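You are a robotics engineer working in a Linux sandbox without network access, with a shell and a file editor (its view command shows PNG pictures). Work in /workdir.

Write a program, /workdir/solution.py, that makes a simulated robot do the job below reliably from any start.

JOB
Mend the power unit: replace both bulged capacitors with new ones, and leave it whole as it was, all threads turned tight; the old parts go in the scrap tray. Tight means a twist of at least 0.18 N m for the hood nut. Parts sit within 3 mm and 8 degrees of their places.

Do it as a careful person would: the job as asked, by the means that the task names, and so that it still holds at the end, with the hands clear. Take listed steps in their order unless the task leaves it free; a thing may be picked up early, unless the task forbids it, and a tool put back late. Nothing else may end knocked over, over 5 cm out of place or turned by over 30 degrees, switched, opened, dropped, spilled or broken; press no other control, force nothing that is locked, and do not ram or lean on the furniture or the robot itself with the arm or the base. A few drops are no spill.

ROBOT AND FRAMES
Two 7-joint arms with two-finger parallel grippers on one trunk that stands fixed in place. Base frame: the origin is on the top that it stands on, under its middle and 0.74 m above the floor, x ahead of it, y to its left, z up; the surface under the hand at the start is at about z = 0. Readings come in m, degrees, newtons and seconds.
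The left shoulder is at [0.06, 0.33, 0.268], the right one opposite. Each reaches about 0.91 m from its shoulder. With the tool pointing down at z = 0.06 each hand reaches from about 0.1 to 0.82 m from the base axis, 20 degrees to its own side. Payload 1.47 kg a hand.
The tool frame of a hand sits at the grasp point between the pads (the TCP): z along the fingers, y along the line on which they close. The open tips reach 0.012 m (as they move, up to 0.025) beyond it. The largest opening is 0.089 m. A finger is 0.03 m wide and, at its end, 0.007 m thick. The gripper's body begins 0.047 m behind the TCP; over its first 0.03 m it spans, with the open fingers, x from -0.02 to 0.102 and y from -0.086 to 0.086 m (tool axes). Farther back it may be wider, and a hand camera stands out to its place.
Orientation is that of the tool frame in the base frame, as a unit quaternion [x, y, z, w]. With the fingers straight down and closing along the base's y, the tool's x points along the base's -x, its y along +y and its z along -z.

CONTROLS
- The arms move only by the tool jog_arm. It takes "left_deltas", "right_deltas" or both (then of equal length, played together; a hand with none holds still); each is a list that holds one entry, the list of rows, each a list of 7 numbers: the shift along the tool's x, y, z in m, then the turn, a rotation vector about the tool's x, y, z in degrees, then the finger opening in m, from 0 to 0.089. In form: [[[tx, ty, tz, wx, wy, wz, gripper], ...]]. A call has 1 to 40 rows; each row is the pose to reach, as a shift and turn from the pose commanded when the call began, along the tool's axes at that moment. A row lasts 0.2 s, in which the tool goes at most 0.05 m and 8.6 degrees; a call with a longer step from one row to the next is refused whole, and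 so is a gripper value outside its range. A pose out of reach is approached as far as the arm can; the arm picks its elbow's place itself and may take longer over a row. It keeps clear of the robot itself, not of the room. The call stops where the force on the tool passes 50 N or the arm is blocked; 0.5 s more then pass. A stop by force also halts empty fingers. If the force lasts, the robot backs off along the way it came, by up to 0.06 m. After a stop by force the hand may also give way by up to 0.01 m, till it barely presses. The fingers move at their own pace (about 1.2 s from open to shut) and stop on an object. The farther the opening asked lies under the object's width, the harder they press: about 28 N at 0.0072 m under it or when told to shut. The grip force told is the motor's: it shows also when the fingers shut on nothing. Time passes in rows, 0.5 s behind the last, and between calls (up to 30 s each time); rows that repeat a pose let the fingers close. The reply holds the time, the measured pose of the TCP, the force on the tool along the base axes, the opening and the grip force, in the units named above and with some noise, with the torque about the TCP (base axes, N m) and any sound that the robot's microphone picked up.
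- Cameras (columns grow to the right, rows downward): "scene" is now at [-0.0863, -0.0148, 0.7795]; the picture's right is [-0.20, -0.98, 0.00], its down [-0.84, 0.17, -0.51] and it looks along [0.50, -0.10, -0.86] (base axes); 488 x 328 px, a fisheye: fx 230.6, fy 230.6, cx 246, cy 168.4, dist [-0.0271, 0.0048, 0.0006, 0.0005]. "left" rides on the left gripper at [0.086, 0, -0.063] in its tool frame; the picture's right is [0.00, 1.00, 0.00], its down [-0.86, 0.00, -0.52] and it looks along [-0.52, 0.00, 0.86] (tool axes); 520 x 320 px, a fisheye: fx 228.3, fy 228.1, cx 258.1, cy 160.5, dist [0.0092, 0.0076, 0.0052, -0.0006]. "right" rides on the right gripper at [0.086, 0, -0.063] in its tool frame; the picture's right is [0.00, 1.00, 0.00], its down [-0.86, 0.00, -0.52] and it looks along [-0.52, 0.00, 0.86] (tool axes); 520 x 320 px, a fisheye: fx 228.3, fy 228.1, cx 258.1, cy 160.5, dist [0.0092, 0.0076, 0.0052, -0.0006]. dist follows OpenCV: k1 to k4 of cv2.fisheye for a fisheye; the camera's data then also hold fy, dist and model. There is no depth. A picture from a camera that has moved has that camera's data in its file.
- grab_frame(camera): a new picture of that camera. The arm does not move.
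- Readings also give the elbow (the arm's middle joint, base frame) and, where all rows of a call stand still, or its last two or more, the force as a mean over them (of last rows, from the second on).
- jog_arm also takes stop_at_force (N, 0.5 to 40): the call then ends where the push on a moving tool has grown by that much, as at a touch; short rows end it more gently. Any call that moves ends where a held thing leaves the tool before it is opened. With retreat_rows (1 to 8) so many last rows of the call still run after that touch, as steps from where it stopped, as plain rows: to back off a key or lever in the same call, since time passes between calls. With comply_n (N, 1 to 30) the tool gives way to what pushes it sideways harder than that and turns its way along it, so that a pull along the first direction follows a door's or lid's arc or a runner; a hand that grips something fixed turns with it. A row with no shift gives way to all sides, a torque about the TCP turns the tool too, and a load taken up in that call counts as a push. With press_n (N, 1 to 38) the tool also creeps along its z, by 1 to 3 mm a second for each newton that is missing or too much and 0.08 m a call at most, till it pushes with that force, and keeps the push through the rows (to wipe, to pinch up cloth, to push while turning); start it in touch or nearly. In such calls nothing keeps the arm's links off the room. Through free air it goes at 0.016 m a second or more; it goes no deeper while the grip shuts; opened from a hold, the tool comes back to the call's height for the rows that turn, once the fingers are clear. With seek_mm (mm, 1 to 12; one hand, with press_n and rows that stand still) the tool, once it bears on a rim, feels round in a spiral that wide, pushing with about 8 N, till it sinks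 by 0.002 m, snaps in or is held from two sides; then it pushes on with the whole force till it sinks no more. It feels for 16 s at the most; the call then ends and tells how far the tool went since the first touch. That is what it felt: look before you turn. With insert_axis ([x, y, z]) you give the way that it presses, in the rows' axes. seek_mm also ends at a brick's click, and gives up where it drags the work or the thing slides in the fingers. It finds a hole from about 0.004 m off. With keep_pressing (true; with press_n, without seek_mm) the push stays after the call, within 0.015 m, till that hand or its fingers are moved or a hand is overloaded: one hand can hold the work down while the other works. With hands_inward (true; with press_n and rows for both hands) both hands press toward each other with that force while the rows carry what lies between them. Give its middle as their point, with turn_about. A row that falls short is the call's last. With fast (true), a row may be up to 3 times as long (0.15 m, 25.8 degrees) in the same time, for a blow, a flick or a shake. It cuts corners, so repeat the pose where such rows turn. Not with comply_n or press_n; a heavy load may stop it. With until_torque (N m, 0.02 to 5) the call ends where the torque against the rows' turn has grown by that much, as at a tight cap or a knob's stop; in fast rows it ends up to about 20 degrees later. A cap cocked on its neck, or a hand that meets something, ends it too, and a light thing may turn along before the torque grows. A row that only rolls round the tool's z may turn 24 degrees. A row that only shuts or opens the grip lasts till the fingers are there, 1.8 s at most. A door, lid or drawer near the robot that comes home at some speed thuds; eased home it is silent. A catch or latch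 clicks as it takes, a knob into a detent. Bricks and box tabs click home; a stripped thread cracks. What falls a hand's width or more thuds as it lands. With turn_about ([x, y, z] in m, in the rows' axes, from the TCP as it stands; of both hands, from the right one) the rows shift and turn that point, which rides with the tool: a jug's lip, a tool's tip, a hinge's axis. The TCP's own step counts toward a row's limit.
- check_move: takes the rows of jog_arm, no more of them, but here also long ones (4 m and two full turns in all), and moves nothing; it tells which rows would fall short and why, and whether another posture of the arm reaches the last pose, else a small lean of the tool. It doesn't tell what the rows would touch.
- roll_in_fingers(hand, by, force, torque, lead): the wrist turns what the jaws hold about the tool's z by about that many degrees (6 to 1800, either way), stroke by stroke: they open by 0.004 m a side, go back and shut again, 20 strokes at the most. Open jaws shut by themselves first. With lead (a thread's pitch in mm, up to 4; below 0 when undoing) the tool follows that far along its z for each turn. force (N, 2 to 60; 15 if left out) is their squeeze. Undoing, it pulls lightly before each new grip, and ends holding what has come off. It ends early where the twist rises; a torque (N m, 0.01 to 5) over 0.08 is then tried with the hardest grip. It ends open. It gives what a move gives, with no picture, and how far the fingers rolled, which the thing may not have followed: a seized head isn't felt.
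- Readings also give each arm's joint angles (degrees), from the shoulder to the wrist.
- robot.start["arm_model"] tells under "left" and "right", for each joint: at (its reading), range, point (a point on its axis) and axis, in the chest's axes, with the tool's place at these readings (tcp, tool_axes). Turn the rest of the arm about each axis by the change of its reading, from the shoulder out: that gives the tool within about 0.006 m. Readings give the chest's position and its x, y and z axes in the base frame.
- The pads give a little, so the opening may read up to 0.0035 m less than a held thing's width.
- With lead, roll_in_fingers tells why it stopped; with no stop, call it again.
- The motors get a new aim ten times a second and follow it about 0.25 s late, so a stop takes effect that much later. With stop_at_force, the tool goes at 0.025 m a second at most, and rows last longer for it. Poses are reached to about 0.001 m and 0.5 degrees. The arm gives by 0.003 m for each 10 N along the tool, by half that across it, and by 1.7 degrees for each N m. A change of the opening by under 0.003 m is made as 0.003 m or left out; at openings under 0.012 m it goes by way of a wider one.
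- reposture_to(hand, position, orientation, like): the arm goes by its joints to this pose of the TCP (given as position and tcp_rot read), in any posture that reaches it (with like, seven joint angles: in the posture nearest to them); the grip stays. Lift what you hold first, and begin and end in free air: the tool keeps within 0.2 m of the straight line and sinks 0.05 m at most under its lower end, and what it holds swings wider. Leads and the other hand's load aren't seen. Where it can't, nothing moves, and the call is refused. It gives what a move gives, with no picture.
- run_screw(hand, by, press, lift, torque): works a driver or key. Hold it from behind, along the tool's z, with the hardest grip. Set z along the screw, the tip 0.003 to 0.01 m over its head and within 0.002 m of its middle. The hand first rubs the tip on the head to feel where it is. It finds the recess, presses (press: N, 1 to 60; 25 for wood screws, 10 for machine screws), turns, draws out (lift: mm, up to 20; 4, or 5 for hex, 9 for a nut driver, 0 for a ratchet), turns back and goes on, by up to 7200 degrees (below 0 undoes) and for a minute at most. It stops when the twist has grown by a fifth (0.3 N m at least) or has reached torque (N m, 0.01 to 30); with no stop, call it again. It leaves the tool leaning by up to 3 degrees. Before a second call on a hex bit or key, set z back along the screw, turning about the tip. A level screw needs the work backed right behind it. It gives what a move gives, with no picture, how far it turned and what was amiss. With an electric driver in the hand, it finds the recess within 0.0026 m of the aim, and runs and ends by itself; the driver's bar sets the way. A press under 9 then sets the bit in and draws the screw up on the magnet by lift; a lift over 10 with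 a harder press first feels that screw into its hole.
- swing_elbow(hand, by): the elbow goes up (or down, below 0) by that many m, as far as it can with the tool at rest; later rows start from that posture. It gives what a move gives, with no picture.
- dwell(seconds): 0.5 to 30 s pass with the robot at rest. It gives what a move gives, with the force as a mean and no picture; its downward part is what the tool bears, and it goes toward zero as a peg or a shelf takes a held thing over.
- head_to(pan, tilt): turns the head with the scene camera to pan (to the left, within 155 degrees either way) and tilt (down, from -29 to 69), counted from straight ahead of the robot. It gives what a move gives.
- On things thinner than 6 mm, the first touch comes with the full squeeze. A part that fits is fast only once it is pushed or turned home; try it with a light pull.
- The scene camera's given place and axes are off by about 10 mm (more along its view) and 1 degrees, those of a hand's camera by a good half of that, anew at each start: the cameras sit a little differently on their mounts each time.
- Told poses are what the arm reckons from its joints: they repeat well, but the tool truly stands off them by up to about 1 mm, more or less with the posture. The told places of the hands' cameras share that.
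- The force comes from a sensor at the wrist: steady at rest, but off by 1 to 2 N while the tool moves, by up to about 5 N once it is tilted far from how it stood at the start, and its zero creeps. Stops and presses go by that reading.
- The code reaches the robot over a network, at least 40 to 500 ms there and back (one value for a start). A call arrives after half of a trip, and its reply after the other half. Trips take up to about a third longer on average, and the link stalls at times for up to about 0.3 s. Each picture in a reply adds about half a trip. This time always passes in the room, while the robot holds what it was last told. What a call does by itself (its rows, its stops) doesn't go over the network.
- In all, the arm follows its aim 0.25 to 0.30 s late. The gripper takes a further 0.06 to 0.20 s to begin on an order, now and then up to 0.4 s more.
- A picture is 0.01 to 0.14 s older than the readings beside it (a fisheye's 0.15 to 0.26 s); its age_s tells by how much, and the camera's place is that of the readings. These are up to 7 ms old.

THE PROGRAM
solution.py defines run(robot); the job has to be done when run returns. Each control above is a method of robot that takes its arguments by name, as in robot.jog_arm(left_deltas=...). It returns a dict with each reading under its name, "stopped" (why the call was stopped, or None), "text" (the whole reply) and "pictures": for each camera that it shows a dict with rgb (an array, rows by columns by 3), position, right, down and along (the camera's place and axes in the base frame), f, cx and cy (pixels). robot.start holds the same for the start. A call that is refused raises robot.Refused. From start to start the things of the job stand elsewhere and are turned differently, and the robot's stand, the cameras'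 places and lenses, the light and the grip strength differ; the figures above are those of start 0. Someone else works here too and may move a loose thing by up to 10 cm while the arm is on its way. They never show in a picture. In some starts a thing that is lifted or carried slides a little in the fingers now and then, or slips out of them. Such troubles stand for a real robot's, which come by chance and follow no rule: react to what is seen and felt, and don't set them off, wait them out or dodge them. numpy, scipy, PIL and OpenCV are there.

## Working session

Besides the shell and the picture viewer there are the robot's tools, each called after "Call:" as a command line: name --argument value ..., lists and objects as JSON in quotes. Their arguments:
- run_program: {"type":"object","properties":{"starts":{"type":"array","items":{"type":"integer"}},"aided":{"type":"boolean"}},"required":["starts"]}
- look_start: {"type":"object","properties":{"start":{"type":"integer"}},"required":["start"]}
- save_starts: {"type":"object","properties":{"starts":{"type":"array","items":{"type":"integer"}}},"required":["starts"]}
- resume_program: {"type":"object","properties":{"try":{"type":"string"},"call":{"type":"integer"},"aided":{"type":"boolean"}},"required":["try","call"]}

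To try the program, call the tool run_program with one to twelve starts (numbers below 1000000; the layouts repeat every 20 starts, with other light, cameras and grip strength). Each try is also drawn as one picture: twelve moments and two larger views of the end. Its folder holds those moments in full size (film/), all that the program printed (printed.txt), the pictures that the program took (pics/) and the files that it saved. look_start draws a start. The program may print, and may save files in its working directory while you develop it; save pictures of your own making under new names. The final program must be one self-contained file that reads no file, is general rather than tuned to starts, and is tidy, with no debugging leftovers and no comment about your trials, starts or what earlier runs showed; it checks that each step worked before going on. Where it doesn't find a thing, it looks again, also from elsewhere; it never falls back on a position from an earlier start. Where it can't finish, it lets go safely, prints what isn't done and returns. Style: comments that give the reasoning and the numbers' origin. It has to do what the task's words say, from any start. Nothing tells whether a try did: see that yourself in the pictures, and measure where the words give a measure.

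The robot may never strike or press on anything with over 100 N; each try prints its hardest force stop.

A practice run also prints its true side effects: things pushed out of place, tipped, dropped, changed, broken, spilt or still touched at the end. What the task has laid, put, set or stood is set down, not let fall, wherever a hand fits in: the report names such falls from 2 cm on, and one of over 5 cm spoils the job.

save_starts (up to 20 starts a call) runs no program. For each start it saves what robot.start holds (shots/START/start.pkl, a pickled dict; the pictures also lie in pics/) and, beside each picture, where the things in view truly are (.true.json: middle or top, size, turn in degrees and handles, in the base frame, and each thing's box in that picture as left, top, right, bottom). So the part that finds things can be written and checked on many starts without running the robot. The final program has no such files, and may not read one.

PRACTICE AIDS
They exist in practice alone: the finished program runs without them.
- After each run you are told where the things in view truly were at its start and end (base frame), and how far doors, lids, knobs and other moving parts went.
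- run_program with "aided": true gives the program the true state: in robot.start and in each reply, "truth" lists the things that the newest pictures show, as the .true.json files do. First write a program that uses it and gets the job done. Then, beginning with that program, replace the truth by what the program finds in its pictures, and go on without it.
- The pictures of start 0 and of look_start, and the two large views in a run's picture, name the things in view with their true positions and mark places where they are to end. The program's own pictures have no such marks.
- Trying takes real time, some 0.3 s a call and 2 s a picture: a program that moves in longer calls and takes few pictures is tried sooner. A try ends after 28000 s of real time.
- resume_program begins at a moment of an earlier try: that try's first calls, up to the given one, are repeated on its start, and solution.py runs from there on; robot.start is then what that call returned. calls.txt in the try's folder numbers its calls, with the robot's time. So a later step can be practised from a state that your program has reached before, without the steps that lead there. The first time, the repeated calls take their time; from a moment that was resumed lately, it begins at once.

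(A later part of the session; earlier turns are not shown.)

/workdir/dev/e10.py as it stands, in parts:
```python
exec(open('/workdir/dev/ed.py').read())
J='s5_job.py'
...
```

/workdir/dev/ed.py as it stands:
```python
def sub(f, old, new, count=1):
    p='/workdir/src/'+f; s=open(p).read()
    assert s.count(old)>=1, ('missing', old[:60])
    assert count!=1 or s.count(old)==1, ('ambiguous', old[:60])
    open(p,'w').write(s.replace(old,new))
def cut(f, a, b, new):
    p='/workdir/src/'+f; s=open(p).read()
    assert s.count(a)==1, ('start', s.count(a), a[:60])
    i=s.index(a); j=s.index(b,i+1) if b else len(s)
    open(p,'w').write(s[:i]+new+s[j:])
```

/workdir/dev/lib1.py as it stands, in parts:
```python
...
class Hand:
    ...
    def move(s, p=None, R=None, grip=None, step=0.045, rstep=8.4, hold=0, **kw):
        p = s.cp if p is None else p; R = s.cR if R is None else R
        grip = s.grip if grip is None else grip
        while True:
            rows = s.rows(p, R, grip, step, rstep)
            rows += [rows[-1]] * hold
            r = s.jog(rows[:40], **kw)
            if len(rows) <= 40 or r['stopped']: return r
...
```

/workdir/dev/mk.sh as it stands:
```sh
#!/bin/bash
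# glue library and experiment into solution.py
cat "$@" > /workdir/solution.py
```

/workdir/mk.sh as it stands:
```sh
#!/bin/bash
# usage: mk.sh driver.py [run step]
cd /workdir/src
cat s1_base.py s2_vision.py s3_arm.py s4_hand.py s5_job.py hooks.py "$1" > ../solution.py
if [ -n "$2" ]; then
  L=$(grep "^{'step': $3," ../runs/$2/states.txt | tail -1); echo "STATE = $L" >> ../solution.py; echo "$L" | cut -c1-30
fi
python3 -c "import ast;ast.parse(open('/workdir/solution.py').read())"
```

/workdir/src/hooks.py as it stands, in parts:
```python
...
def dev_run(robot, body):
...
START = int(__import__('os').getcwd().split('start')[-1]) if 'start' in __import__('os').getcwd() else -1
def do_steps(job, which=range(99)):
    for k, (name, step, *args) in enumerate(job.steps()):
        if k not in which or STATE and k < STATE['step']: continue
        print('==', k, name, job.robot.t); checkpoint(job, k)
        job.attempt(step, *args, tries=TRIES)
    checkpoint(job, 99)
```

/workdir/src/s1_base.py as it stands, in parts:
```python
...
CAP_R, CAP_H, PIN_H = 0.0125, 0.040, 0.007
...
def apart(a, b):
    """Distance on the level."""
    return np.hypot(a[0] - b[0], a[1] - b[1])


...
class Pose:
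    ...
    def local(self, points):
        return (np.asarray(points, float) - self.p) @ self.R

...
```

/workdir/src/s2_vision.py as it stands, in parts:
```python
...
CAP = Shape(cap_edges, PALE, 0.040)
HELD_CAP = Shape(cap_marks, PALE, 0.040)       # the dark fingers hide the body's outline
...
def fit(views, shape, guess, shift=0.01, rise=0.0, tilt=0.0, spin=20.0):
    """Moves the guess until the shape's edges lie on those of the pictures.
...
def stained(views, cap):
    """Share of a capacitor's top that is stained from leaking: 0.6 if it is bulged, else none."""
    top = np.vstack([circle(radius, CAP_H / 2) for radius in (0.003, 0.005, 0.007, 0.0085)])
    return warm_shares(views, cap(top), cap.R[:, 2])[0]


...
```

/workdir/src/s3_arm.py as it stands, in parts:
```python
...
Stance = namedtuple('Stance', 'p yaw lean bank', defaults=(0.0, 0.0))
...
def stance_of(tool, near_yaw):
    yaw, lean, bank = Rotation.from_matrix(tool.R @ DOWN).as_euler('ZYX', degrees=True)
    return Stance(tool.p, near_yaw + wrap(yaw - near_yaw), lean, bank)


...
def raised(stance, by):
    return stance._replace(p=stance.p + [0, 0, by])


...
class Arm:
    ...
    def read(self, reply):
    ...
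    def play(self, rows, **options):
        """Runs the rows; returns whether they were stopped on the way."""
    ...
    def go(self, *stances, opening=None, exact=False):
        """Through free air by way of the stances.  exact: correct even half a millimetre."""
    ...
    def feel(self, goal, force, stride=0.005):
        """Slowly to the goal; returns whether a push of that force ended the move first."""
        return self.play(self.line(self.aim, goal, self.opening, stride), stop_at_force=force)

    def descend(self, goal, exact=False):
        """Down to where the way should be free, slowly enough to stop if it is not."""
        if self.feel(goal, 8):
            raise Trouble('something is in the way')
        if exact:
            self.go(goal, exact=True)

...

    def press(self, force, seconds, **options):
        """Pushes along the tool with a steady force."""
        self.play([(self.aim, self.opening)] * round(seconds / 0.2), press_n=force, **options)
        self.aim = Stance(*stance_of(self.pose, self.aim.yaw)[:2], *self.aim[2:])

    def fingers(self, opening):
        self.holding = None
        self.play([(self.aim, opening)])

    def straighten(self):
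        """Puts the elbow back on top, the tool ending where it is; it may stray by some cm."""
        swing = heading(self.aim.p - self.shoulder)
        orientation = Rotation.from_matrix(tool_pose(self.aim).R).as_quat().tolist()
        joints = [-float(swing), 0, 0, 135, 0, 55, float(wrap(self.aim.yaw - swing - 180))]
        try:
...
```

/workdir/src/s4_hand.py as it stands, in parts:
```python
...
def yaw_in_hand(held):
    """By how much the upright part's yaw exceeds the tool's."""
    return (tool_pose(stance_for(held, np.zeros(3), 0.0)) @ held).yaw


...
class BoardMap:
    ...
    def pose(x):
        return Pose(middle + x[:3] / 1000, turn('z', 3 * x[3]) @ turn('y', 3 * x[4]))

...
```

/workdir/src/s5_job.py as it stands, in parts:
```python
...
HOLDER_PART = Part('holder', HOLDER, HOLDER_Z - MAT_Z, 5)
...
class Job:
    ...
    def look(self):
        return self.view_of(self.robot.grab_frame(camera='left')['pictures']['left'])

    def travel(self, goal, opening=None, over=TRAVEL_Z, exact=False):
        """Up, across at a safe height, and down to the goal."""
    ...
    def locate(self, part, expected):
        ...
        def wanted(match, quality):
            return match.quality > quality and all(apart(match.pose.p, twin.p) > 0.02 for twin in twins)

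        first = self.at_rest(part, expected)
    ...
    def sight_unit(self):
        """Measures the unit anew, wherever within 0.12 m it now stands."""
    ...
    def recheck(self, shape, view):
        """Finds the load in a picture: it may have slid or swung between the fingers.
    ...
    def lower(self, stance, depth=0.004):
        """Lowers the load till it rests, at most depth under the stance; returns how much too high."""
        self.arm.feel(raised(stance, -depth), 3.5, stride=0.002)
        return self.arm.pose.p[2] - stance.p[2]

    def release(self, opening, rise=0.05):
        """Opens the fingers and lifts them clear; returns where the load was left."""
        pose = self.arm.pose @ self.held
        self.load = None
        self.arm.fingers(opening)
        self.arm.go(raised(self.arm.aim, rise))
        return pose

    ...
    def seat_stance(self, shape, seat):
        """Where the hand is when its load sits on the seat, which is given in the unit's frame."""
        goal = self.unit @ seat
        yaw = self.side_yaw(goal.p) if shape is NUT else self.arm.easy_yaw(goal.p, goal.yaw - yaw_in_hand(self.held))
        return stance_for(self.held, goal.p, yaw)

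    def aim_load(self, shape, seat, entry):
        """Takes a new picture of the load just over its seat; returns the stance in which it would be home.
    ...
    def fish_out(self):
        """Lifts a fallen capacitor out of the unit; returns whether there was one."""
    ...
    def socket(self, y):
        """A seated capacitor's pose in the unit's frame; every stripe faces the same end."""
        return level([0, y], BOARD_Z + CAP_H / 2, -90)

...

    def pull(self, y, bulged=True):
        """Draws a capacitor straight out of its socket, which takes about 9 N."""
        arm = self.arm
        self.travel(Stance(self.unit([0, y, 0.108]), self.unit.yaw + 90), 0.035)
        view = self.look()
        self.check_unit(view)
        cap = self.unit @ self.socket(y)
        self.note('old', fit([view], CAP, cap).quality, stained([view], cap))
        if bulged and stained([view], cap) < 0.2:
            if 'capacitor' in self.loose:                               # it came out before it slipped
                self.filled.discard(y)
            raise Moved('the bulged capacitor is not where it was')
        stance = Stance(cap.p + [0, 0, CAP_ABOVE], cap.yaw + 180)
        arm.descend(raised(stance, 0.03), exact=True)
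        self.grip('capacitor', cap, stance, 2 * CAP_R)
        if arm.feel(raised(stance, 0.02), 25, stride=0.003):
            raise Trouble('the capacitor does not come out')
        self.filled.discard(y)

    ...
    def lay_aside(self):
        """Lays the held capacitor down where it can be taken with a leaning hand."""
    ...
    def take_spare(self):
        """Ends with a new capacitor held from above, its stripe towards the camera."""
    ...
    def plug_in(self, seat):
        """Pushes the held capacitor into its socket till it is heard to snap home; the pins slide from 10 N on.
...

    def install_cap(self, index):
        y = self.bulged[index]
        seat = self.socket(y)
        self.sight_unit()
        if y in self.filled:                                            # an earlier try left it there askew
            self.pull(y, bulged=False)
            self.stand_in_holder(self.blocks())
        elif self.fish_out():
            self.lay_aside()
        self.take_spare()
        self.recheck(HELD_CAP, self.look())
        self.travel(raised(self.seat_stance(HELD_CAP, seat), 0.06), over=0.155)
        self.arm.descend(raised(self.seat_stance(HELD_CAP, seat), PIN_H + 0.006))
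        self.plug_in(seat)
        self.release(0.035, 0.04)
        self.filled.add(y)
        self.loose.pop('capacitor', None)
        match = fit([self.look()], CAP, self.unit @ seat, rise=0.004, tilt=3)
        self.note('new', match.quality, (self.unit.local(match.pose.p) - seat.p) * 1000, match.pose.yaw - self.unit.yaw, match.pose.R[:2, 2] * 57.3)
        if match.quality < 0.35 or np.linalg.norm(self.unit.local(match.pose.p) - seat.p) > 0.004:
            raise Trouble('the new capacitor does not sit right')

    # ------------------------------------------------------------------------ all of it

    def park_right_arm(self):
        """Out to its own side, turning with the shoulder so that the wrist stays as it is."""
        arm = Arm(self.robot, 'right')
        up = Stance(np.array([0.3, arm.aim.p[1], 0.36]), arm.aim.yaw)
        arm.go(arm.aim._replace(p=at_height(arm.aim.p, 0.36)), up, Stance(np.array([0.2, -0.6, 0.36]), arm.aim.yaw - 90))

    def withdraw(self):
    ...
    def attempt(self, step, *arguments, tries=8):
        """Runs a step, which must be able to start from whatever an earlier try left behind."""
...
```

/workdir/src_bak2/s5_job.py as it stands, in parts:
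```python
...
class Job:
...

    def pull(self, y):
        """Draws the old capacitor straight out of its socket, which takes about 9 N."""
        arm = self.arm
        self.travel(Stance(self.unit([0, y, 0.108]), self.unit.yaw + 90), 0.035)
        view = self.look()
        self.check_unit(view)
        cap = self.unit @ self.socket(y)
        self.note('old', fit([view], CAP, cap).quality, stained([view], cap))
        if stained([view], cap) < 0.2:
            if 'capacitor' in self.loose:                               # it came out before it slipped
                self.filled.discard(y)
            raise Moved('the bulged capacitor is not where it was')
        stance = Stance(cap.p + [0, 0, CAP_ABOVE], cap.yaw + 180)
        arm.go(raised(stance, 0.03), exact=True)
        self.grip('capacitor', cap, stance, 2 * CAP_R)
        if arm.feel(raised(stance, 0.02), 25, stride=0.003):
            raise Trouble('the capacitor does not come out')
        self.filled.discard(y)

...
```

```bash
cd /workdir; for s in 181 192; do n=$(grep -n "TEXT" runs/029_start$s/log.txt | head -1 | cut -d: -f1); sed -n "$((n-8)),$((n+42))p" runs/029_start$s/log.txt | sed -e 's/left joints allow a turn about the tool.s z of: \[[^]]*\]//; s/  */ /g; s/, / /g' | cut -c1-${W:-230}; echo ------; done; grep -h TEXT runs/029_start181/log.txt | head -1
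```

```text
 [140] t=337.1 l10 {'stop_at_force': 8} p=[399.3 117.1 80.1] yaw=89.0 lean=-0.2 F=[-0.1 -0.3 -0.4] Tz=0.01 w=0.0248 q=[ 23 2 9 142 -1 36 -58] 
 [141] t=338.2 l2 p=[399.3 117.1 80.4] yaw=89.0 lean=-0.2 F=[-0.2 -0.3 -0.4] Tz=0.0 w=0.0248 q=[ 23 2 9 142 -1 36 -58] 
 [142] t=338.2 pic
* held 0.94 [ 0.57 0.24 21.7 ] -178.66 was [ 0.3 0.16 21.7 ] -179.28 free 0.95 [ 0.3 0.16 22.12] [-0.34 0.1 ] 
* unit 0.53 [-0.26 0.59 0. ] 0.09942
 [143] t=339.4 l2 p=[399.3 116.9 77.1] yaw=88.5 lean=-0.2 F=[-0.1 -0.4 -0.4] Tz=0.01 w=0.0248 q=[ 23 2 9 142 -1 35 -58] 
 [144] t=340.4 l2 p=[399.3 117.1 78.3] yaw=88.5 lean=-0.2 F=[-0.3 -0.4 -0.4] Tz=0.0 w=0.0248 q=[ 23 2 9 142 -1 36 -58] 
 [145] t=341.6 l7 {'stop_at_force': 3.5} p=[399.9 118. 76.5] yaw=88.5 lean=-0.2 F=[-0.2 -0.3 -0.5] Tz=0.0 w=0.0248 q=[ 23 2 9 143 -1 35 -58] STOP stopped in row 3 (left hand): the force on the tool changed by as much as was asked;
* TEXT "time_s: 341.6\nleft_position: [0.3999 0.118 0.0765]\nleft_tcp_rot: [-0.698 0.716 0.001 0.002]\nleft_contact_force: [-0.2 -0.3 -0.5]\nleft_wrist_torque: [0.06 -0.02 0.0]\nleft_gripper_width: 0.0248\nleft_gripper_force: 28.0
 [146] t=344.2 l10 {'press_n': 18 'comply_n': 1} p=[399.2 116.5 67.8] yaw=88.5 lean=-0.2 F=[-0.7 -0.6 17.6] Tz=0.02 w=0.0248 q=[ 23 4 9 143 -1 34 -58] heard: snap
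* PLUG 1 -0.0 -0.0 -0.22 0.25 10.6 0.38 1.15 8.8 -0.39 -0.42 0.1 0.57 0.24 21.7 -178.7
 [147] t=346.0 l6 {'stop_at_force': 25} p=[395. 118.4 70.6] yaw=88.9 lean=0.0 F=[3.0 -4.5 -9.1] Tz=0.13 w=0.0248 q=[ 23 3 9 143 0 35 -59] 
 [148] t=347.0 l2 p=[395. 118.4 70.7] yaw=88.9 lean=-0.1 F=[1.1 -3.3 -3.4] Tz=0.13 w=0.0248 q=[ 23 3 9 143 0 35 -59] 
 [149] t=348.1 l2 p=[399.9 118.6 80.4] yaw=88.2 lean=-0.2 F=[-0.1 -0.3 -0.4] Tz=-0.01 w=0.0248 q=[ 22 2 9 142 -1 36 -59] heard: pop
 [150] t=348.1 pic
* held 0.93 [ 0.22 0.31 21.7 ] -178.09 was [ 0.57 0.24 21.7 ] -178.66 free 0.95 [ 0.58 0.22 21.99] [-1.94 0.24] 
* unit 0.01423 [ 3.04 2.19 -0. ] 1.14
install cap: the unit has moved
 [151] t=353.1 l21 {'stop_at_force': np.float64(10.0)} p=[400.3 117.9 185.4] yaw=88.2 lean=-0.2 F=[-0.1 -0.3 -0.4] Tz=-0.01 w=0.0248 q=[ 23 -10 9 135 2 55 -61] 
 [152] t=356.3 l13 p=[ 319.9 -208.8 183.4] yaw=88.2 lean=-0.2 F=[0.0 -0.3 -0.4] Tz=-0.01 w=0.0248 q=[ 46 29 24 88 -12 66 -20] 
 [153] t=357.3 l2 p=[ 319.2 -209.8 185.4] yaw=88.7 lean=-0.2 F=[0.0 -0.4 -0.4] Tz=0.0 w=0.0248 q=[ 46 29 24 87 -12 67 -20] 
 [154] t=362.4 l22 {'stop_at_force': 8} p=[ 319.2 -209.8 80.2] yaw=88.7 lean=-0.2 F=[-0.2 -0.4 -0.4] Tz=0.0 w=0.0248 q=[ 47 36 21 94 -16 53 -17] 
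 [155] t=364.4 l20 {'stop_at_force': 4} p=[ 319.4 -209.9 65.8] yaw=88.7 lean=-0.3 F=[-0.2 -0.2 0.6] Tz=0.0 w=0.0248 q=[ 47 38 21 94 -16 51 -17] STOP stopped in row 7 (left hand): the force on the tool changed by as much as was ask
 [156] t=365.7 l1 p=[ 319.3 -209.8 65.7] yaw=88.7 lean=-0.3 F=[-0.1 -0.3 0.0] Tz=0.01 w=0.0343 q=[ 47 38 21 94 -16 51 -17] 
 [157] t=366.9 l3 p=[ 319.7 -209.5 135.1] yaw=88.7 lean=-0.1 F=[-0.1 -0.4 -0.1] Tz=0.0 w=0.0343 q=[ 46 32 23 92 -14 60 -19] 
 [158] t=369.1 l8 p=[398. 31.3 155.2] yaw=-269.7 lean=-0.1 F=[0.0 -0.4 -0.1] Tz=0.0 w=0.0343 q=[ 23 2 19 128 -1 51 -48] 
 [159] t=370.1 l2 p=[399.4 29. 155.2] yaw=89.7 lean=-0.1 F=[-0.1 -0.3 0.0] Tz=0.01 w=0.0343 q=[ 23 2 19 127 -1 51 -48] 
 [160] t=370.1 pic
* sight 0.79 [-2.6 1.38 -0. ] 1.42
 [161] t=371.5 l3 p=[397. 30.7 155.3] yaw=-269.0 lean=-0.1 F=[0.0 -0.3 0.0] Tz=0.0 w=0.0343 q=[ 23 2 19 128 -1 51 -47] 
 [162] t=371.5 pic
* sight 0.79 [-0.28 -0.25 0. ] -0.05111
 [163] t=373.9 l8 p=[ 395.6 -221.8 134.9] yaw=89.8 lean=-0.1 F=[-0.1 -0.2 -0.1] Tz=0.01 w=0.0343 q=[ 44 42 21 75 -15 66 -23] 
 [164] t=374.9 l2 p=[ 397.1 -220.3 134.8] yaw=89.8 lean=-0.1 F=[-0.1 -0.2 -0.1] Tz=0.0 w=0.0343 q=[ 44 42 21 76 -15 66 -24] 
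 [165] t=374.9 pic
* locate tray 0.95 [ 396.95 -239.75 32. ] -4.61 [0. 0. 1.]
 [166] t=376.7 l5 p=[ 320. -141.2 134.7] yaw=89.8 lean=-0.1 F=[0.0 -0.3 -0.1] Tz=0.01 w=0.0343 q=[ 38 20 25 109 -11 53 -22] 
 [167] t=376.7 pic
* locate holder 0.79 [ 319.12 -174.76 24. ] -0.06928 [0. 0. 1.]
 [168] t=378.2 l3 p=[ 319.6 -167.1 160.4] yaw=89.8 lean=-0.1 F=[-0.1 -0.2 0.0] Tz=0.0 w=0.0343 q=[ 40 23 25 101 -11 59 -20] 
 [169] t=378.2 pic
* guesses ((0.85 89 [ 267. -132. 22.] False) (0.53 24 [ 339. -197. 20.] False) (0.49 19 [ 320. -222. 18.] None) (0.48 9 [ 289. -153. 28.] False))
 [170] t=385.5 l13 p=[ 290.6 -195.5 125.3] yaw=-180.3 lean=-0.1 F=[-0.2 -0.3 -0.1] Tz=0.01 w=0.0343 q=[ 56 26 12 100 -6 54 70] 
 [171] t=385.5 pic
 [172] t=389.0 l14 p=[ 340.3 -146.8 125.9] yaw=89.7 lean=0.1 F=[0.0 -0.3 -0.1] Tz=0.0 w=0.0343 q=[ 37 24 25 106 -12 53 -22] 
 [173] t=390.0 l2 p=[ 338.8 -147.3 124.4] yaw=89.8 lean=0.2 F=[-0.2 -0.2 -0.1] Tz=0.0 w=0.0343 q=[ 37 24 25 106 -12 53 -22] 
 [174] t=390.0 pic
* cap 0.61 [ 319.69 -210.76 44.23] [-0. 0.03 1. ] -172.41 False
 [175] t=397.6 l4 p=[ 319.1 -210.5 134.4] yaw=89.8 lean=-0.0 F=[0.0 -0.2 0.0] Tz=0.0 w=0.0376 q=[ 46 32 23 92 -14 59 -17] 
 [176] t=399.5 l6 {'stop_at_force': 8} p=[ 319.5 -210.4 105.3] yaw=89.8 lean=-0.0 F=[0.1 -0.4 0.0] Tz=0.01 w=0.0376 q=[ 46 34 22 93 -15 56 -17] 
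 [177] t=399.5 pic
------
 [144] t=382.6 l10 {'stop_at_force': 8} p=[349.5 127.7 80.9] yaw=89.7 lean=-0.2 F=[0.0 -0.2 0.4] Tz=0.01 w=0.0248 q=[ 14 -7 21 152 4 35 -58] 
 [145] t=383.8 l2 p=[349.4 127.4 81.1] yaw=89.7 lean=-0.2 F=[0.0 -0.1 0.6] Tz=0.01 w=0.0248 q=[ 14 -7 21 152 4 35 -58] 
 [146] t=383.8 pic
* held 0.97 [-0.64 0.15 22.3 ] -179.46 was [-0.54 0.16 22.3 ] -179.45 free 0.97 [-0.53 0.15 22.1 ] [0.57 0.13] 
* unit 0.77 [-0.01 0.11 -0. ] 0.006352
 [147] t=385.6 l2 p=[349.8 127.3 77.7] yaw=89.7 lean=-0.2 F=[0.1 -0.1 0.3] Tz=0.01 w=0.0248 q=[ 14 -6 21 152 4 34 -58] 
 [148] t=386.8 l2 p=[349.6 127.2 78.6] yaw=89.7 lean=-0.2 F=[0.1 0.2 0.3] Tz=0.01 w=0.0248 q=[ 14 -7 21 152 4 34 -58] 
 [149] t=388.3 l7 {'stop_at_force': 3.5} p=[349.1 127.4 76.2] yaw=89.7 lean=-0.2 F=[-0.4 0.2 0.7] Tz=0.02 w=0.0248 q=[ 14 -6 22 152 4 34 -58] STOP stopped in row 3 (left hand): the force on the tool changed by as much as was asked
* TEXT "time_s: 388.3\nleft_position: [0.3491 0.1274 0.0762]\nleft_tcp_rot: [-0.705 0.709 0.001 0.001]\nleft_contact_force: [-0.4 0.2 0.7]\nleft_wrist_torque: [-0.01 0.03 0.02]\nleft_gripper_width: 0.0248\nleft_gripper_force: 28.1
 [150] t=391.1 l10 {'press_n': 18 'comply_n': 1} p=[349.2 127.2 68.1] yaw=89.7 lean=-0.2 F=[-0.4 1.1 16.9] Tz=0.02 w=0.0248 q=[ 14 -5 22 152 3 32 -57] heard: snap
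* PLUG 1 -0.0 -0.0 0.24 -0.35 10.3 -0.26 -0.15 7.9 -0.22 -0.28 -0.19 -0.64 0.15 22.3 -179.5
 [151] t=393.2 l6 {'stop_at_force': 25} p=[346.1 129.5 76.3] yaw=89.7 lean=-0.6 F=[1.3 0.0 0.4] Tz=0.02 w=0.0248 q=[ 14 -7 21 152 4 35 -58] heard: pop
 [152] t=394.4 l2 p=[346.3 129. 75. ] yaw=89.5 lean=-0.5 F=[-0.3 -0.4 4.4] Tz=0.0 w=0.0248 q=[ 14 -6 21 152 4 34 -58] 
 [153] t=395.6 l2 p=[348.7 129.1 79.5] yaw=89.5 lean=0.0 F=[0.2 -0.2 0.2] Tz=0.0 w=0.0248 q=[ 14 -7 21 152 4 35 -59] 
 [154] t=395.6 pic
* held 0.97 [-0.95 0.08 22.3 ] -179.57 was [-0.64 0.15 22.3 ] -179.46 free 0.95 [-0.63 0.13 22.07] [ 0.11 -0.01] 
* unit 0.78 [-2.81 1.34 0. ] -1.06
install cap: the unit has moved
 [155] t=401.2 l21 {'stop_at_force': np.float64(10.2)} p=[348.8 128.5 182.9] yaw=89.5 lean=0.0 F=[0.0 -0.1 0.2] Tz=0.0 w=0.0248 q=[ 16 -21 18 144 8 56 -62] 
 [156] t=402.5 l2 p=[348.7 128.5 182.8] yaw=89.5 lean=0.0 F=[0.2 0.1 0.0] Tz=0.01 w=0.0248 q=[ 16 -21 18 144 8 56 -62] 
 [157] t=403.7 l2 p=[349.8 128.8 185. ] yaw=89.5 lean=0.0 F=[0.1 0.1 0.1] Tz=0.0 w=0.0248 q=[ 16 -21 18 144 8 56 -62] 
 [158] t=406.5 l10 p=[ 269.5 -111.3 185.5] yaw=89.6 lean=0.3 F=[0.5 0.1 0.4] Tz=0.01 w=0.0248 q=[ 28 7 38 117 -6 57 -22] 
 [159] t=411.6 l21 {'stop_at_force': 8} p=[ 269.6 -110.7 80.6] yaw=89.6 lean=0.2 F=[0.2 -0.1 0.4] Tz=0.01 w=0.0248 q=[ 31 19 34 123 -16 42 -14] 
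 [160] t=413.8 l21 {'stop_at_force': 4} p=[ 269.6 -110.9 66.2] yaw=89.6 lean=0.2 F=[-0.1 0.3 1.2] Tz=0.02 w=0.0248 q=[ 32 21 33 124 -18 40 -13] STOP stopped in row 7 (left hand): the force on the tool changed by as much as was ask
 [161] t=415.2 l1 p=[ 269.6 -110.9 66.2] yaw=89.6 lean=0.2 F=[0.2 0.0 0.6] Tz=0.02 w=0.0345 q=[ 32 21 33 124 -18 40 -13] 
 [162] t=416.7 l3 p=[ 268.9 -111.1 135.3] yaw=89.6 lean=0.2 F=[0.2 0.0 0.3] Tz=0.01 w=0.0345 q=[ 29 12 37 121 -10 49 -18] 
 [163] t=419.1 l8 p=[328.9 100.7 219.3] yaw=90.0 lean=-0.2 F=[-0.1 -0.3 0.6] Tz=0.02 w=0.0345 q=[ 18 -24 21 140 9 63 -57] 
 [164] t=420.6 l {'hand': 'left' 'position': [0.3291573994619422 0.09983773398837459 0.21999999999999997] 'orientation': [0.7076681857192018 -0.7065449305747605 0.0 0.0] 'like': [40.53446223267188 0 0 135 0 55 -49.37452211372124]}
 [165] t=422.2 l4 p=[348.8 130.4 155.1] yaw=90.0 lean=-0.2 F=[0.0 -0.3 0.6] Tz=0.01 w=0.0345 q=[ 37 -17 -2 147 -1 50 -55] 
 [166] t=422.2 pic
* sight 0.81 [-2.64 0.92 -0. ] -1.10
 [167] t=424.1 l3 p=[346. 130.6 155.1] yaw=89.0 lean=-0.1 F=[0.3 -0.1 0.5] Tz=0.02 w=0.0345 q=[ 37 -18 -2 148 -1 50 -55] 
 [168] t=424.1 pic
* sight 0.81 [-0.14 0.38 -0. ] -0.00652
 [169] t=426.9 l7 p=[384.1 -65.8 134.7] yaw=-269.8 lean=-0.1 F=[0.3 0.0 0.6] Tz=0.0 w=0.0345 q=[ 44 14 7 115 -2 51 -38] 
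 [170] t=426.9 pic
* locate tray 0.99 [383.9 -84.59 32. ] 0.05707 [-0. 0. 1.]
 [171] t=429.2 l5 p=[269.4 -42. 134.8] yaw=-269.8 lean=-0.1 F=[0.4 -0.1 0.8] Tz=0.01 w=0.0345 q=[ 49 -1 12 134 0 46 -29] 
 [172] t=429.2 pic
* locate holder 0.78 [269.23 -75.05 24. ] 0.005127 [-0. -0. 1.]
 [173] t=431.2 l3 p=[268.9 -67.8 160. ] yaw=-269.8 lean=-0.1 F=[0.2 -0.1 0.4] Tz=0.01 w=0.0345 q=[ 49 1 13 128 0 51 -27] 
 [174] t=431.2 pic
* guesses ((0.49 21 [ 268. -117. 11.] None))
 [175] t=438.7 l13 p=[ 220.7 -117.1 124.7] yaw=-179.8 lean=0.1 F=[0.2 -0.1 0.6] Tz=0.01 w=0.0345 q=[ 56 9 14 124 -3 47 73] 
 [176] t=438.7 pic
 [177] t=442.8 l14 p=[267.7 -70. 125.2] yaw=-269.9 lean=0.1 F=[0.3 -0.1 0.6] Tz=0.01 w=0.0345 q=[ 46 5 17 130 -2 46 -26] 
 [178] t=442.8 pic
* cap 0.83 [ 269.79 -110.93 44.25] [-0.01 0. 1. ] -91.14 False
 [179] t=450.8 l3 p=[ 269.5 -111.2 135. ] yaw=-269.9 lean=0.1 F=[0.1 -0.1 0.9] Tz=0.01 w=0.0375 q=[ 52 10 12 121 -3 49 -23] 
 [180] t=452.8 l6 {'stop_at_force': 8} p=[ 269.7 -110.8 106.3] yaw=-269.9 lean=0.1 F=[0.3 0.1 0.9] Tz=0.02 w=0.0375 q=[ 53 13 12 122 -4 45 -22] 
 [181] t=452.8 pic
------
* TEXT "time_s: 341.6\nleft_position: [0.3999, 0.118, 0.0765]\nleft_tcp_rot: [-0.698, 0.716, 0.001, 0.002]\nleft_contact_force: [-0.2, -0.3, -0.5]\nleft_wrist_torque: [0.06, -0.02, 0.0]\nleft_gripper_width: 0.0248\nleft_gripper_force: 28.0\nleft_joint angles: [22.8, 2.3, 9.2, 142.6, -1.1, 35.2, -58.5]\nleft_elbow: [0.1151, 0.2979, 0.5589]\nright_position: [0.1998, -0.5994, 0.3596]\nright_tcp_rot: [0.707, 0.707, 0.0, -0.001]\nright_contact_force: [-0.9, -0.5, -0.4]\nright_wrist_torque: [0.08, -0.12, 0.01]\nright_gripper_width: 0.0887\nright_gripper_force: 0.1\nright_joint angles: [29.7, -69.1, -41.3, 120.3, -42.9, 115.3, -99.3]\nright_elbow: [-0.1481, -0.4892, 0.4091]\nleft joints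 allow a turn about the tool's z of: [110.0, -230.0]\nchest position: [-0.0, 0.0, 0.2681]\nchest axes: [[1.0, 0.0, 0.0], [0.0, 1.0, 0.0], [0.0, 0.0, 1.0]]\nhead pan, tilt: [14.0, 45.1]\nstopped in row 3 (left hand): the force on the tool changed by as much as was asked; the commanded pose now lies on the row's line, as far along as the tool got"
```

```bash
cd /workdir; for s in 169 187; do n=$(grep -n "^install cap: the hand fell" runs/029_start$s/log.txt | head -1 | cut -d: -f1); sed -n "$((n-9)),$((n+8))p" runs/029_start$s/log.txt | sed -e 's/left joints allow a turn about the tool.s z of: \[[^]]*\]//; s/  */ /g; s/, / /g' | cut -c1-${W:-200}; echo ------; done; s=190;  n=$(grep -n "^install cap: the unit has" runs/029_start$s/log.txt | head -1 | cut -d: -f1); sed -n "$((n)),\$p" runs/029_start$s/log.txt | grep -v "^  \[" | cut -c1-200 | head -50; grep -h PLUG runs/029*/log.txt
```

```text
 [160] t=388.7 pic
* held 0.94 [-0.83 0.31 22.1 ] 179.98 was [-0.81 0.3 22.1 ] -179.15 free 0.95 [-0.81 0.3 22.16] [-0.28 -0.01] 
* unit 0.51 [-0.09 0.56 0. ] 0.04533
 [161] t=390.2 l2 p=[348.5 163.6 77.9] yaw=90.0 lean=-0.2 F=[-0.1 0.2 0.2] Tz=0.0 w=0.0248 q=[ 21 -10 10 156 2 34 -62] 
 [162] t=391.6 l7 {'stop_at_force': 3.5} p=[348.8 164.1 75.9] yaw=90.0 lean=-0.2 F=[-0.1 0.6 0.1] Tz=-0.01 w=0.0248 q=[ 21 -10 10 156 2 34 -62] STOP stopped in row 3 (left hand): the force on the tool
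 [163] t=394.3 l10 {'press_n': 18 'comply_n': 1} p=[349.3 164.1 68.1] yaw=-269.5 lean=-0.6 F=[-3.2 1.3 19.1] Tz=0.06 w=0.0248 q=[ 21 -8 10 156 2 33 -61] heard: snap
* PLUG 1 -0.35 -1.31 -0.12 -1.31 9.8 0.04 -0.81 7.8 0.12 -0.53 0.01 -0.83 0.31 22.1 180.0
 [164] t=396.3 l6 {'stop_at_force': 25} p=[343.7 166. 70.2] yaw=-269.3 lean=-0.7 F=[1.9 -3.5 -10.8] Tz=0.17 w=0.0248 q=[ 21 -9 10 156 3 34 -61] 
 [165] t=397.4 l2 p=[343.8 165.9 69. ] yaw=-269.8 lean=-0.9 F=[0.2 -2.9 -6.3] Tz=0.23 w=0.0248 q=[ 21 -9 10 156 2 34 -61] 
install cap: the hand fell short of its goal
 [166] t=403.0 l24 {'stop_at_force': np.float64(10.0)} p=[344.4 167.1 188.2] yaw=-270.0 lean=-0.9 F=[0.1 0.2 -0.4] Tz=0.0 w=0.0248 q=[ 22 -25 8 147 4 58 -63] heard: pop
 [167] t=404.1 l2 p=[344.4 167. 188.1] yaw=-270.0 lean=-0.9 F=[0.0 0.2 -0.3] Tz=0.0 w=0.0248 q=[ 22 -25 8 147 4 58 -63] 
 [168] t=405.2 l2 p=[344.1 166. 184.8] yaw=-270.0 lean=-0.9 F=[0.1 0.3 -0.1] Tz=-0.01 w=0.0248 q=[ 22 -24 8 148 4 58 -63] 
 [169] t=408.8 l13 p=[ 268.9 -161.4 185.3] yaw=-269.4 lean=0.0 F=[0.1 0.0 0.2] Tz=-0.01 w=0.0248 q=[ 39 16 30 106 -10 60 -16] 
 [170] t=413.7 l21 {'stop_at_force': 8} p=[ 269. -161.4 80. ] yaw=-269.4 lean=0.0 F=[0.1 0.1 0.0] Tz=-0.01 w=0.0248 q=[ 42 26 27 112 -16 46 -11] 
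 [171] t=415.8 l21 {'stop_at_force': 4} p=[ 268.5 -161.7 66.1] yaw=-269.4 lean=-0.1 F=[0.2 0.3 0.8] Tz=-0.01 w=0.0248 q=[ 42 27 27 112 -17 44 -10] STOP stopped in row 7 (left hand): the force on the t
 [172] t=417.1 l1 p=[ 268.5 -161.7 66.1] yaw=-269.4 lean=-0.1 F=[-0.3 0.3 0.4] Tz=0.0 w=0.0343 q=[ 42 27 27 112 -17 44 -10] 
 [173] t=418.5 l3 p=[ 268.3 -161.4 134.7] yaw=-269.4 lean=-0.1 F=[-0.4 0.2 0.1] Tz=-0.01 w=0.0343 q=[ 40 20 30 110 -12 53 -14] 
------
* held 0.97 [-0.65 0.12 22.2 ] -179.44 was [-0.74 0.14 22.2 ] -179.21 free 0.97 [-0.47 0.12 22.11] [-0.61 0.08] 
* unit 0.41 [-0.74 0.35 0. ] 0.05074
 [166] t=452.4 l2 p=[399.3 167.8 78.1] yaw=89.6 lean=0.2 F=[0.3 -0.3 -0.2] Tz=0.01 w=0.0247 q=[ -1 -2 26 148 2 35 -66] 
 [167] t=454.2 l7 {'stop_at_force': 3.5} p=[398.6 167.2 75. ] yaw=89.6 lean=0.0 F=[-0.6 -0.3 0.7] Tz=0.02 w=0.0247 q=[ -1 -2 26 148 2 34 -66] STOP stopped in row 4 (left hand): the force on the tool c
* TEXT "time_s: 454.2\nleft_position: [0.3986 0.1672 0.075]\nleft_tcp_rot: [-0.705 0.71 0.001 -0.001]\nleft_contact_force: [-0.6 -0.3 0.7]\nleft_wrist_torque: [0.09 0.03 0.02]\nleft_gripper_width: 0.0
 [168] t=457.2 l10 {'press_n': 18 'comply_n': 1} p=[398.8 167.3 67.3] yaw=89.6 lean=-0.1 F=[-2.2 0.5 18.4] Tz=0.02 w=0.0247 q=[ -1 0 26 148 0 33 -65] heard: snap
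* PLUG 1 -0.0 0.0 -0.08 -0.12 9.9 -0.92 -0.58 6.8 -0.93 -0.41 -0.9 -0.65 0.12 22.2 -179.4
 [169] t=459.5 l6 {'stop_at_force': 25} p=[393.1 168.9 69.8] yaw=89.8 lean=0.2 F=[1.8 -3.5 -11.0] Tz=0.19 w=0.0247 q=[ -1 -1 26 148 2 34 -66] 
 [170] t=460.9 l2 p=[393.1 168.9 69.1] yaw=89.7 lean=0.2 F=[-0.1 -4.1 -8.6] Tz=0.22 w=0.0247 q=[ -1 -1 26 148 2 34 -66] 
install cap: the hand fell short of its goal
 [171] t=466.8 l24 {'stop_at_force': np.float64(10.0)} p=[394.9 169.3 188.3] yaw=89.4 lean=0.0 F=[-0.1 -0.4 -0.4] Tz=0.0 w=0.0247 q=[ 1 -17 23 140 8 57 -72] heard: pop
 [172] t=468.2 l2 p=[394.8 169.3 188.2] yaw=89.4 lean=0.0 F=[0.1 -0.8 -0.5] Tz=0.0 w=0.0247 q=[ 1 -17 23 140 8 57 -72] 
 [173] t=469.6 l2 p=[393.6 168.9 185.1] yaw=89.4 lean=0.0 F=[0.0 -0.1 -0.3] Tz=0.0 w=0.0247 q=[ 1 -17 23 140 8 57 -72] 
 [174] t=474.1 l17 p=[ 319.6 -158.1 185. ] yaw=-40.9 lean=-0.1 F=[0.0 -0.3 0.1] Tz=0.0 w=0.0247 q=[ 28 22 40 101 -16 62 -148] 
 [175] t=479.3 l21 {'stop_at_force': 8} p=[ 319.5 -158.1 80.2] yaw=-41.2 lean=-0.1 F=[0.0 -0.4 -0.2] Tz=0.0 w=0.0247 q=[ 30 31 36 107 -24 49 -143] 
 [176] t=481.7 l21 {'stop_at_force': 4} p=[ 319.6 -158.2 66.2] yaw=-41.2 lean=-0.1 F=[0.1 -0.1 0.6] Tz=0.01 w=0.0247 q=[ 31 33 35 107 -25 48 -143] STOP stopped in row 7 (left hand): the force on the t
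 [177] t=483.2 l1 p=[ 319.6 -158.1 66.1] yaw=-41.2 lean=-0.1 F=[0.1 -0.1 0.2] Tz=0.01 w=0.0343 q=[ 31 33 35 107 -25 48 -143] 
 [178] t=484.8 l3 p=[ 319.4 -158.1 135.6] yaw=-41.2 lean=-0.1 F=[0.5 -0.4 -0.2] Tz=0.0 w=0.0343 q=[ 28 26 39 105 -20 56 -146] 
------
install cap: the unit has moved
* sight 0.78 [-3.02  1.96  0.  ] -1.36
* sight 0.78 [ 0.21 -0.12  0.  ] 0.01559
* locate tray 0.96 [ 433.49 -134.94   32.  ] -0.11 [0. 0. 1.]
* locate holder 0.60 [ 318.75 -125.12   24.  ] -0.15 [-0.  0.  1.]
* locate holder 0.50 [299.73 294.27  82.  ] -0.19 [-0. -0.  1.]
install cap: the holder is not to be found
Traceback (most recent call last):
  File "solution.py", line 2263, in dev_run
    body(restore(spy, STATE) if STATE else Job(spy))
    ~~~~^^^^^^^^^^^^^^^^^^^^^^^^^^^^^^^^^^^^^^^^^^^^
  File "solution.py", line 2305, in body
    job.attempt(job.install_cap, k, tries=2)
    ~~~~~~~~~~~^^^^^^^^^^^^^^^^^^^^^^^^^^^^^
  File "solution.py", line 2176, in attempt
    return step(*arguments)
  File "solution.py", line 2141, in install_cap
    self.take_spare()
    ~~~~~~~~~~~~~~~^^
  File "solution.py", line 2099, in take_spare
    cap, blocks = self.standing_spare()
                  ~~~~~~~~~~~~~~~~~~~^^
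  File "solution.py", line 2086, in standing_spare
    cap, blocks = self.find_loose(bulged=False)
                  ~~~~~~~~~~~~~~~^^^^^^^^^^^^^^
  File "solution.py", line 1814, in find_loose
    for (cap, quality, _), view in self.loose_caps(bulged):
                                   ~~~~~~~~~~~~~~~^^^^^^^^
  File "solution.py", line 1787, in loose_caps
    view, tried = self.locate_holder(), []
                  ~~~~~~~~~~~~~~~~~~^^
  File "solution.py", line 1264, in locate_holder
    pose, view = self.locate(HOLDER_PART, self.holder or self.site @ Pose([-0.08, -0.225, HOLDER_Z]))
                 ~~~~~~~~~~~^^^^^^^^^^^^^^^^^^^^^^^^^^^^^^^^^^^^^^^^^^^^^^^^^^^^^^^^^^^^^^^^^^^^^^^^^
  File "solution.py", line 1253, in locate
    raise Trouble(f'the {part.name} is not to be found')
<run_path>.Trouble: the holder is not to be found
END Trouble the holder is not to be found 549.7
* PLUG 1 0.0 -0.0 -0.34 0.08 10.6 -0.44 -0.42 8.2 -0.68 -0.41 0.1 0.56 0.35 21.9 179.4
* PLUG 1 0.0 -0.0 0.54 0.14 10.2 0.47 0.31 8.2 -0.2 -0.24 0.11 0.19 0.32 22.1 175.4
* PLUG 0 0.0 -0.0 -0.21 -0.18 9.7 -0.14 -0.05 8.0 0.03 0.08 3.31 -0.81 0.3 22.1 -179.2
* PLUG 1 -0.35 -1.31 -0.12 -1.31 9.8 0.04 -0.81 7.8 0.12 -0.53 0.01 -0.83 0.31 22.1 180.0
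* PLUG 0 0.0 0.0 0.38 -0.58 10.0 -0.29 -0.75 8.3 -0.45 -0.51 5.21 0.01 0.3 21.9 -179.5
* PLUG 1 -0.38 -1.73 -0.72 -1.57 10.0 -0.32 -1.17 8.1 -0.29 -1.05 -0.1 -0.06 0.26 21.9 179.6
* PLUG 1 -0.0 -0.0 -0.17 -0.39 10.5 -0.08 -0.09 7.8 0.05 -0.26 -0.2 -0.72 0.33 22.3 -179.5
* PLUG 1 0.0 0.0 0.97 0.05 10.11 0.47 -0.55 7.31 0.3 -0.58 -0.39 -0.04 -0.01 22.1 -179.6
* PLUG 1 -0.0 -0.0 -0.22 0.25 10.6 0.38 1.15 8.8 -0.39 -0.42 0.1 0.57 0.24 21.7 -178.7
* PLUG 1 -0.0 -0.0 -0.43 -0.03 10.2 -0.73 0.47 7.4 0.17 -1.37 0.2 0.5 0.18 21.5 179.7
* PLUG 0 -1.81 -0.51 -1.62 -0.38 9.67 -0.72 -0.68 6.97 -0.15 -0.78 6.66 0.49 0.18 22.04 -179.9
* PLUG 1 -0.0 -0.0 -0.74 -0.21 10.55 0.46 -0.41 8.05 0.58 -0.28 0.15 -0.89 0.18 25.15 -169.6
* PLUG 1 -0.0 0.0 0.4 -0.16 9.8 0.67 -0.13 7.6 0.7 -0.0 -0.4 -1.07 0.22 21.9 179.8
* PLUG 1 -0.0 0.0 -0.08 -0.12 9.9 -0.92 -0.58 6.8 -0.93 -0.41 -0.9 -0.65 0.12 22.2 -179.4
* PLUG 1 -0.0 0.0 -0.31 -0.75 10.2 -0.61 -0.15 6.6 -0.39 -0.4 -1.0 -0.87 0.12 22.2 179.7
* PLUG 1 0.0 0.0 -0.28 -0.47 9.8 0.05 -0.34 8.0 0.07 -0.64 -0.2 0.12 0.19 22.0 173.2
* PLUG 1 -0.0 -0.0 0.24 -0.35 10.3 -0.26 -0.15 7.9 -0.22 -0.28 -0.19 -0.64 0.15 22.3 -179.5
* PLUG 1 0.0 0.0 -0.03 -0.11 10.0 -0.13 -0.41 7.8 -0.26 -0.47 0.1 0.1 0.07 21.9 -179.6
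```

```bash
cd /workdir; cat > /tmp/e3.py <<'E'
exec(open('/workdir/dev/ed.py').read())
f='s5_job.py'
sub(f,"""            return match.quality > quality and all(apart(match.pose.p, twin.p) > 0.02 for twin in twins)
""","""            if part is HOLDER_PART and apart(match.pose.p, expected.p) < 0.002:
                quality -= 0.2                                          # it is as it was, though spares hide much of it
            return match.quality > quality and all(apart(match.pose.p, twin.p) > 0.02 for twin in twins)
""")
cut(f,"    def install_cap(self, index):","    # ------------------------------------------------------------------------ all of it",'''    def install_cap(self, index):
        y = self.bulged[index]
        if y in self.filled:                                            # an earlier try got that far
            return
        seat = self.socket(y)
        self.sight_unit()
        if self.fish_out():
            self.lay_aside()
        self.take_spare()
        self.recheck(HELD_CAP, self.look())
        self.travel(raised(self.seat_stance(HELD_CAP, seat), 0.06), over=0.155)
        self.arm.descend(raised(self.seat_stance(HELD_CAP, seat), PIN_H + 0.006))
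        self.plug_in(seat)
        self.filled.add(y)
        self.loose.pop('capacitor', None)
        self.release(0.035, 0.04)
        self.note('new', (match := fit([self.look()], CAP, self.unit @ seat, rise=0.004, tilt=3)).quality, (self.unit.local(match.pose.p) - seat.p) * 1000, match.pose.yaw - self.unit.yaw, match.pose.R[:2, 2] * 57.3)

''')
sub(f,"def pull(self, y, bulged=True):","def pull(self, y):")
sub(f,"if bulged and stained([view], cap) < 0.2:","if stained([view], cap) < 0.2:")
sub(f,'"""Draws a capacitor straight out','"""Draws a bulged capacitor straight out')
f='s3_arm.py'
cut(f,"    def press(self, force","    def fingers(",'''    def press(self, force, seconds, **options):
        """Pushes along the tool with a steady force, then eases off.

        Left strained, the arm would spring sideways by some millimetres at its next move."""
        still = [(self.aim, self.opening)]
        self.play(still * round(seconds / 0.2), press_n=force, **options)
        self.note(self.pose.p, self.force)
        self.play(still * 8, press_n=2, comply_n=1)
        self.aim = Stance(*stance_of(self.pose, self.aim.yaw)[:2], *self.aim[2:])

    def note(self, *words):
        pass

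''')
E
python3 /tmp/e3.py; cat > src/d_plug.py <<'E'
CAP_T, TRIES = 1300, 4
def body(job):
    do_steps(job, range(7))
    arm, rng = job.arm, np.random.default_rng(START)
    k = START % 2
    job.attempt(job.remove_cap, k, tries=3)
    count = [0]
    def experiment(seat):
        tips = [0, 0, -CAP_H / 2 - PIN_H]
        off = lambda: np.round(((arm.pose @ job.held)(tips) - (job.unit @ seat)(tips)) * 1000, 2)
        while job.robot.t < 850:
            stance = job.aim_load(HELD_CAP, seat, PIN_H)
            r, a = 0.002 * np.sqrt(rng.random()), rng.uniform(0, 2 * np.pi)
            shift = np.array([r * np.cos(a), r * np.sin(a), 0]) * (count[0] > 0); count[0] += 1
            stance = stance._replace(p=stance.p + shift)
            arm.go(raised(stance, PIN_H + 0.003), exact=True)
            o0 = off(); arm.heard = ''
            job.lower(stance); o1 = off(); res = []
            for n, F in enumerate((18, 18, 26)):
                arm.press(F, 2.0, comply_n=1); res.append(off())
                if 'snap' in arm.heard: break
            ok = 'snap' in arm.heard
            print('* PLUG', n + 1 if ok else 0, *np.round(shift[:2] * 1000, 2), '|', *o0, '|', *o1, '|', *res, '|', *np.round(job.held.p * 1000, 2), round(yaw_in_hand(job.held), 1))
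            arm.feel(raised(arm.aim, 0.016), 25, stride=0.003)
        Job.plug_in(job, seat)
    job.plug_in = experiment
    print('== 9 fit', job.robot.t)
    job.attempt(job.install_cap, k, tries=4)
def run(robot): dev_run(robot, body)
E
./mk.sh d_plug.py; sed -n '/def play/,/def error/p' src/s3_arm.py | head -5
```

```text
    def play(self, rows, **options):
        """Runs the rows; returns whether they were stopped on the way."""
        while rows:
            # A turn with a tilt is written as one rotation vector, so it has to stay under 180.
            count = next((k for k, (stance, _) in enumerate(rows[:40])
```

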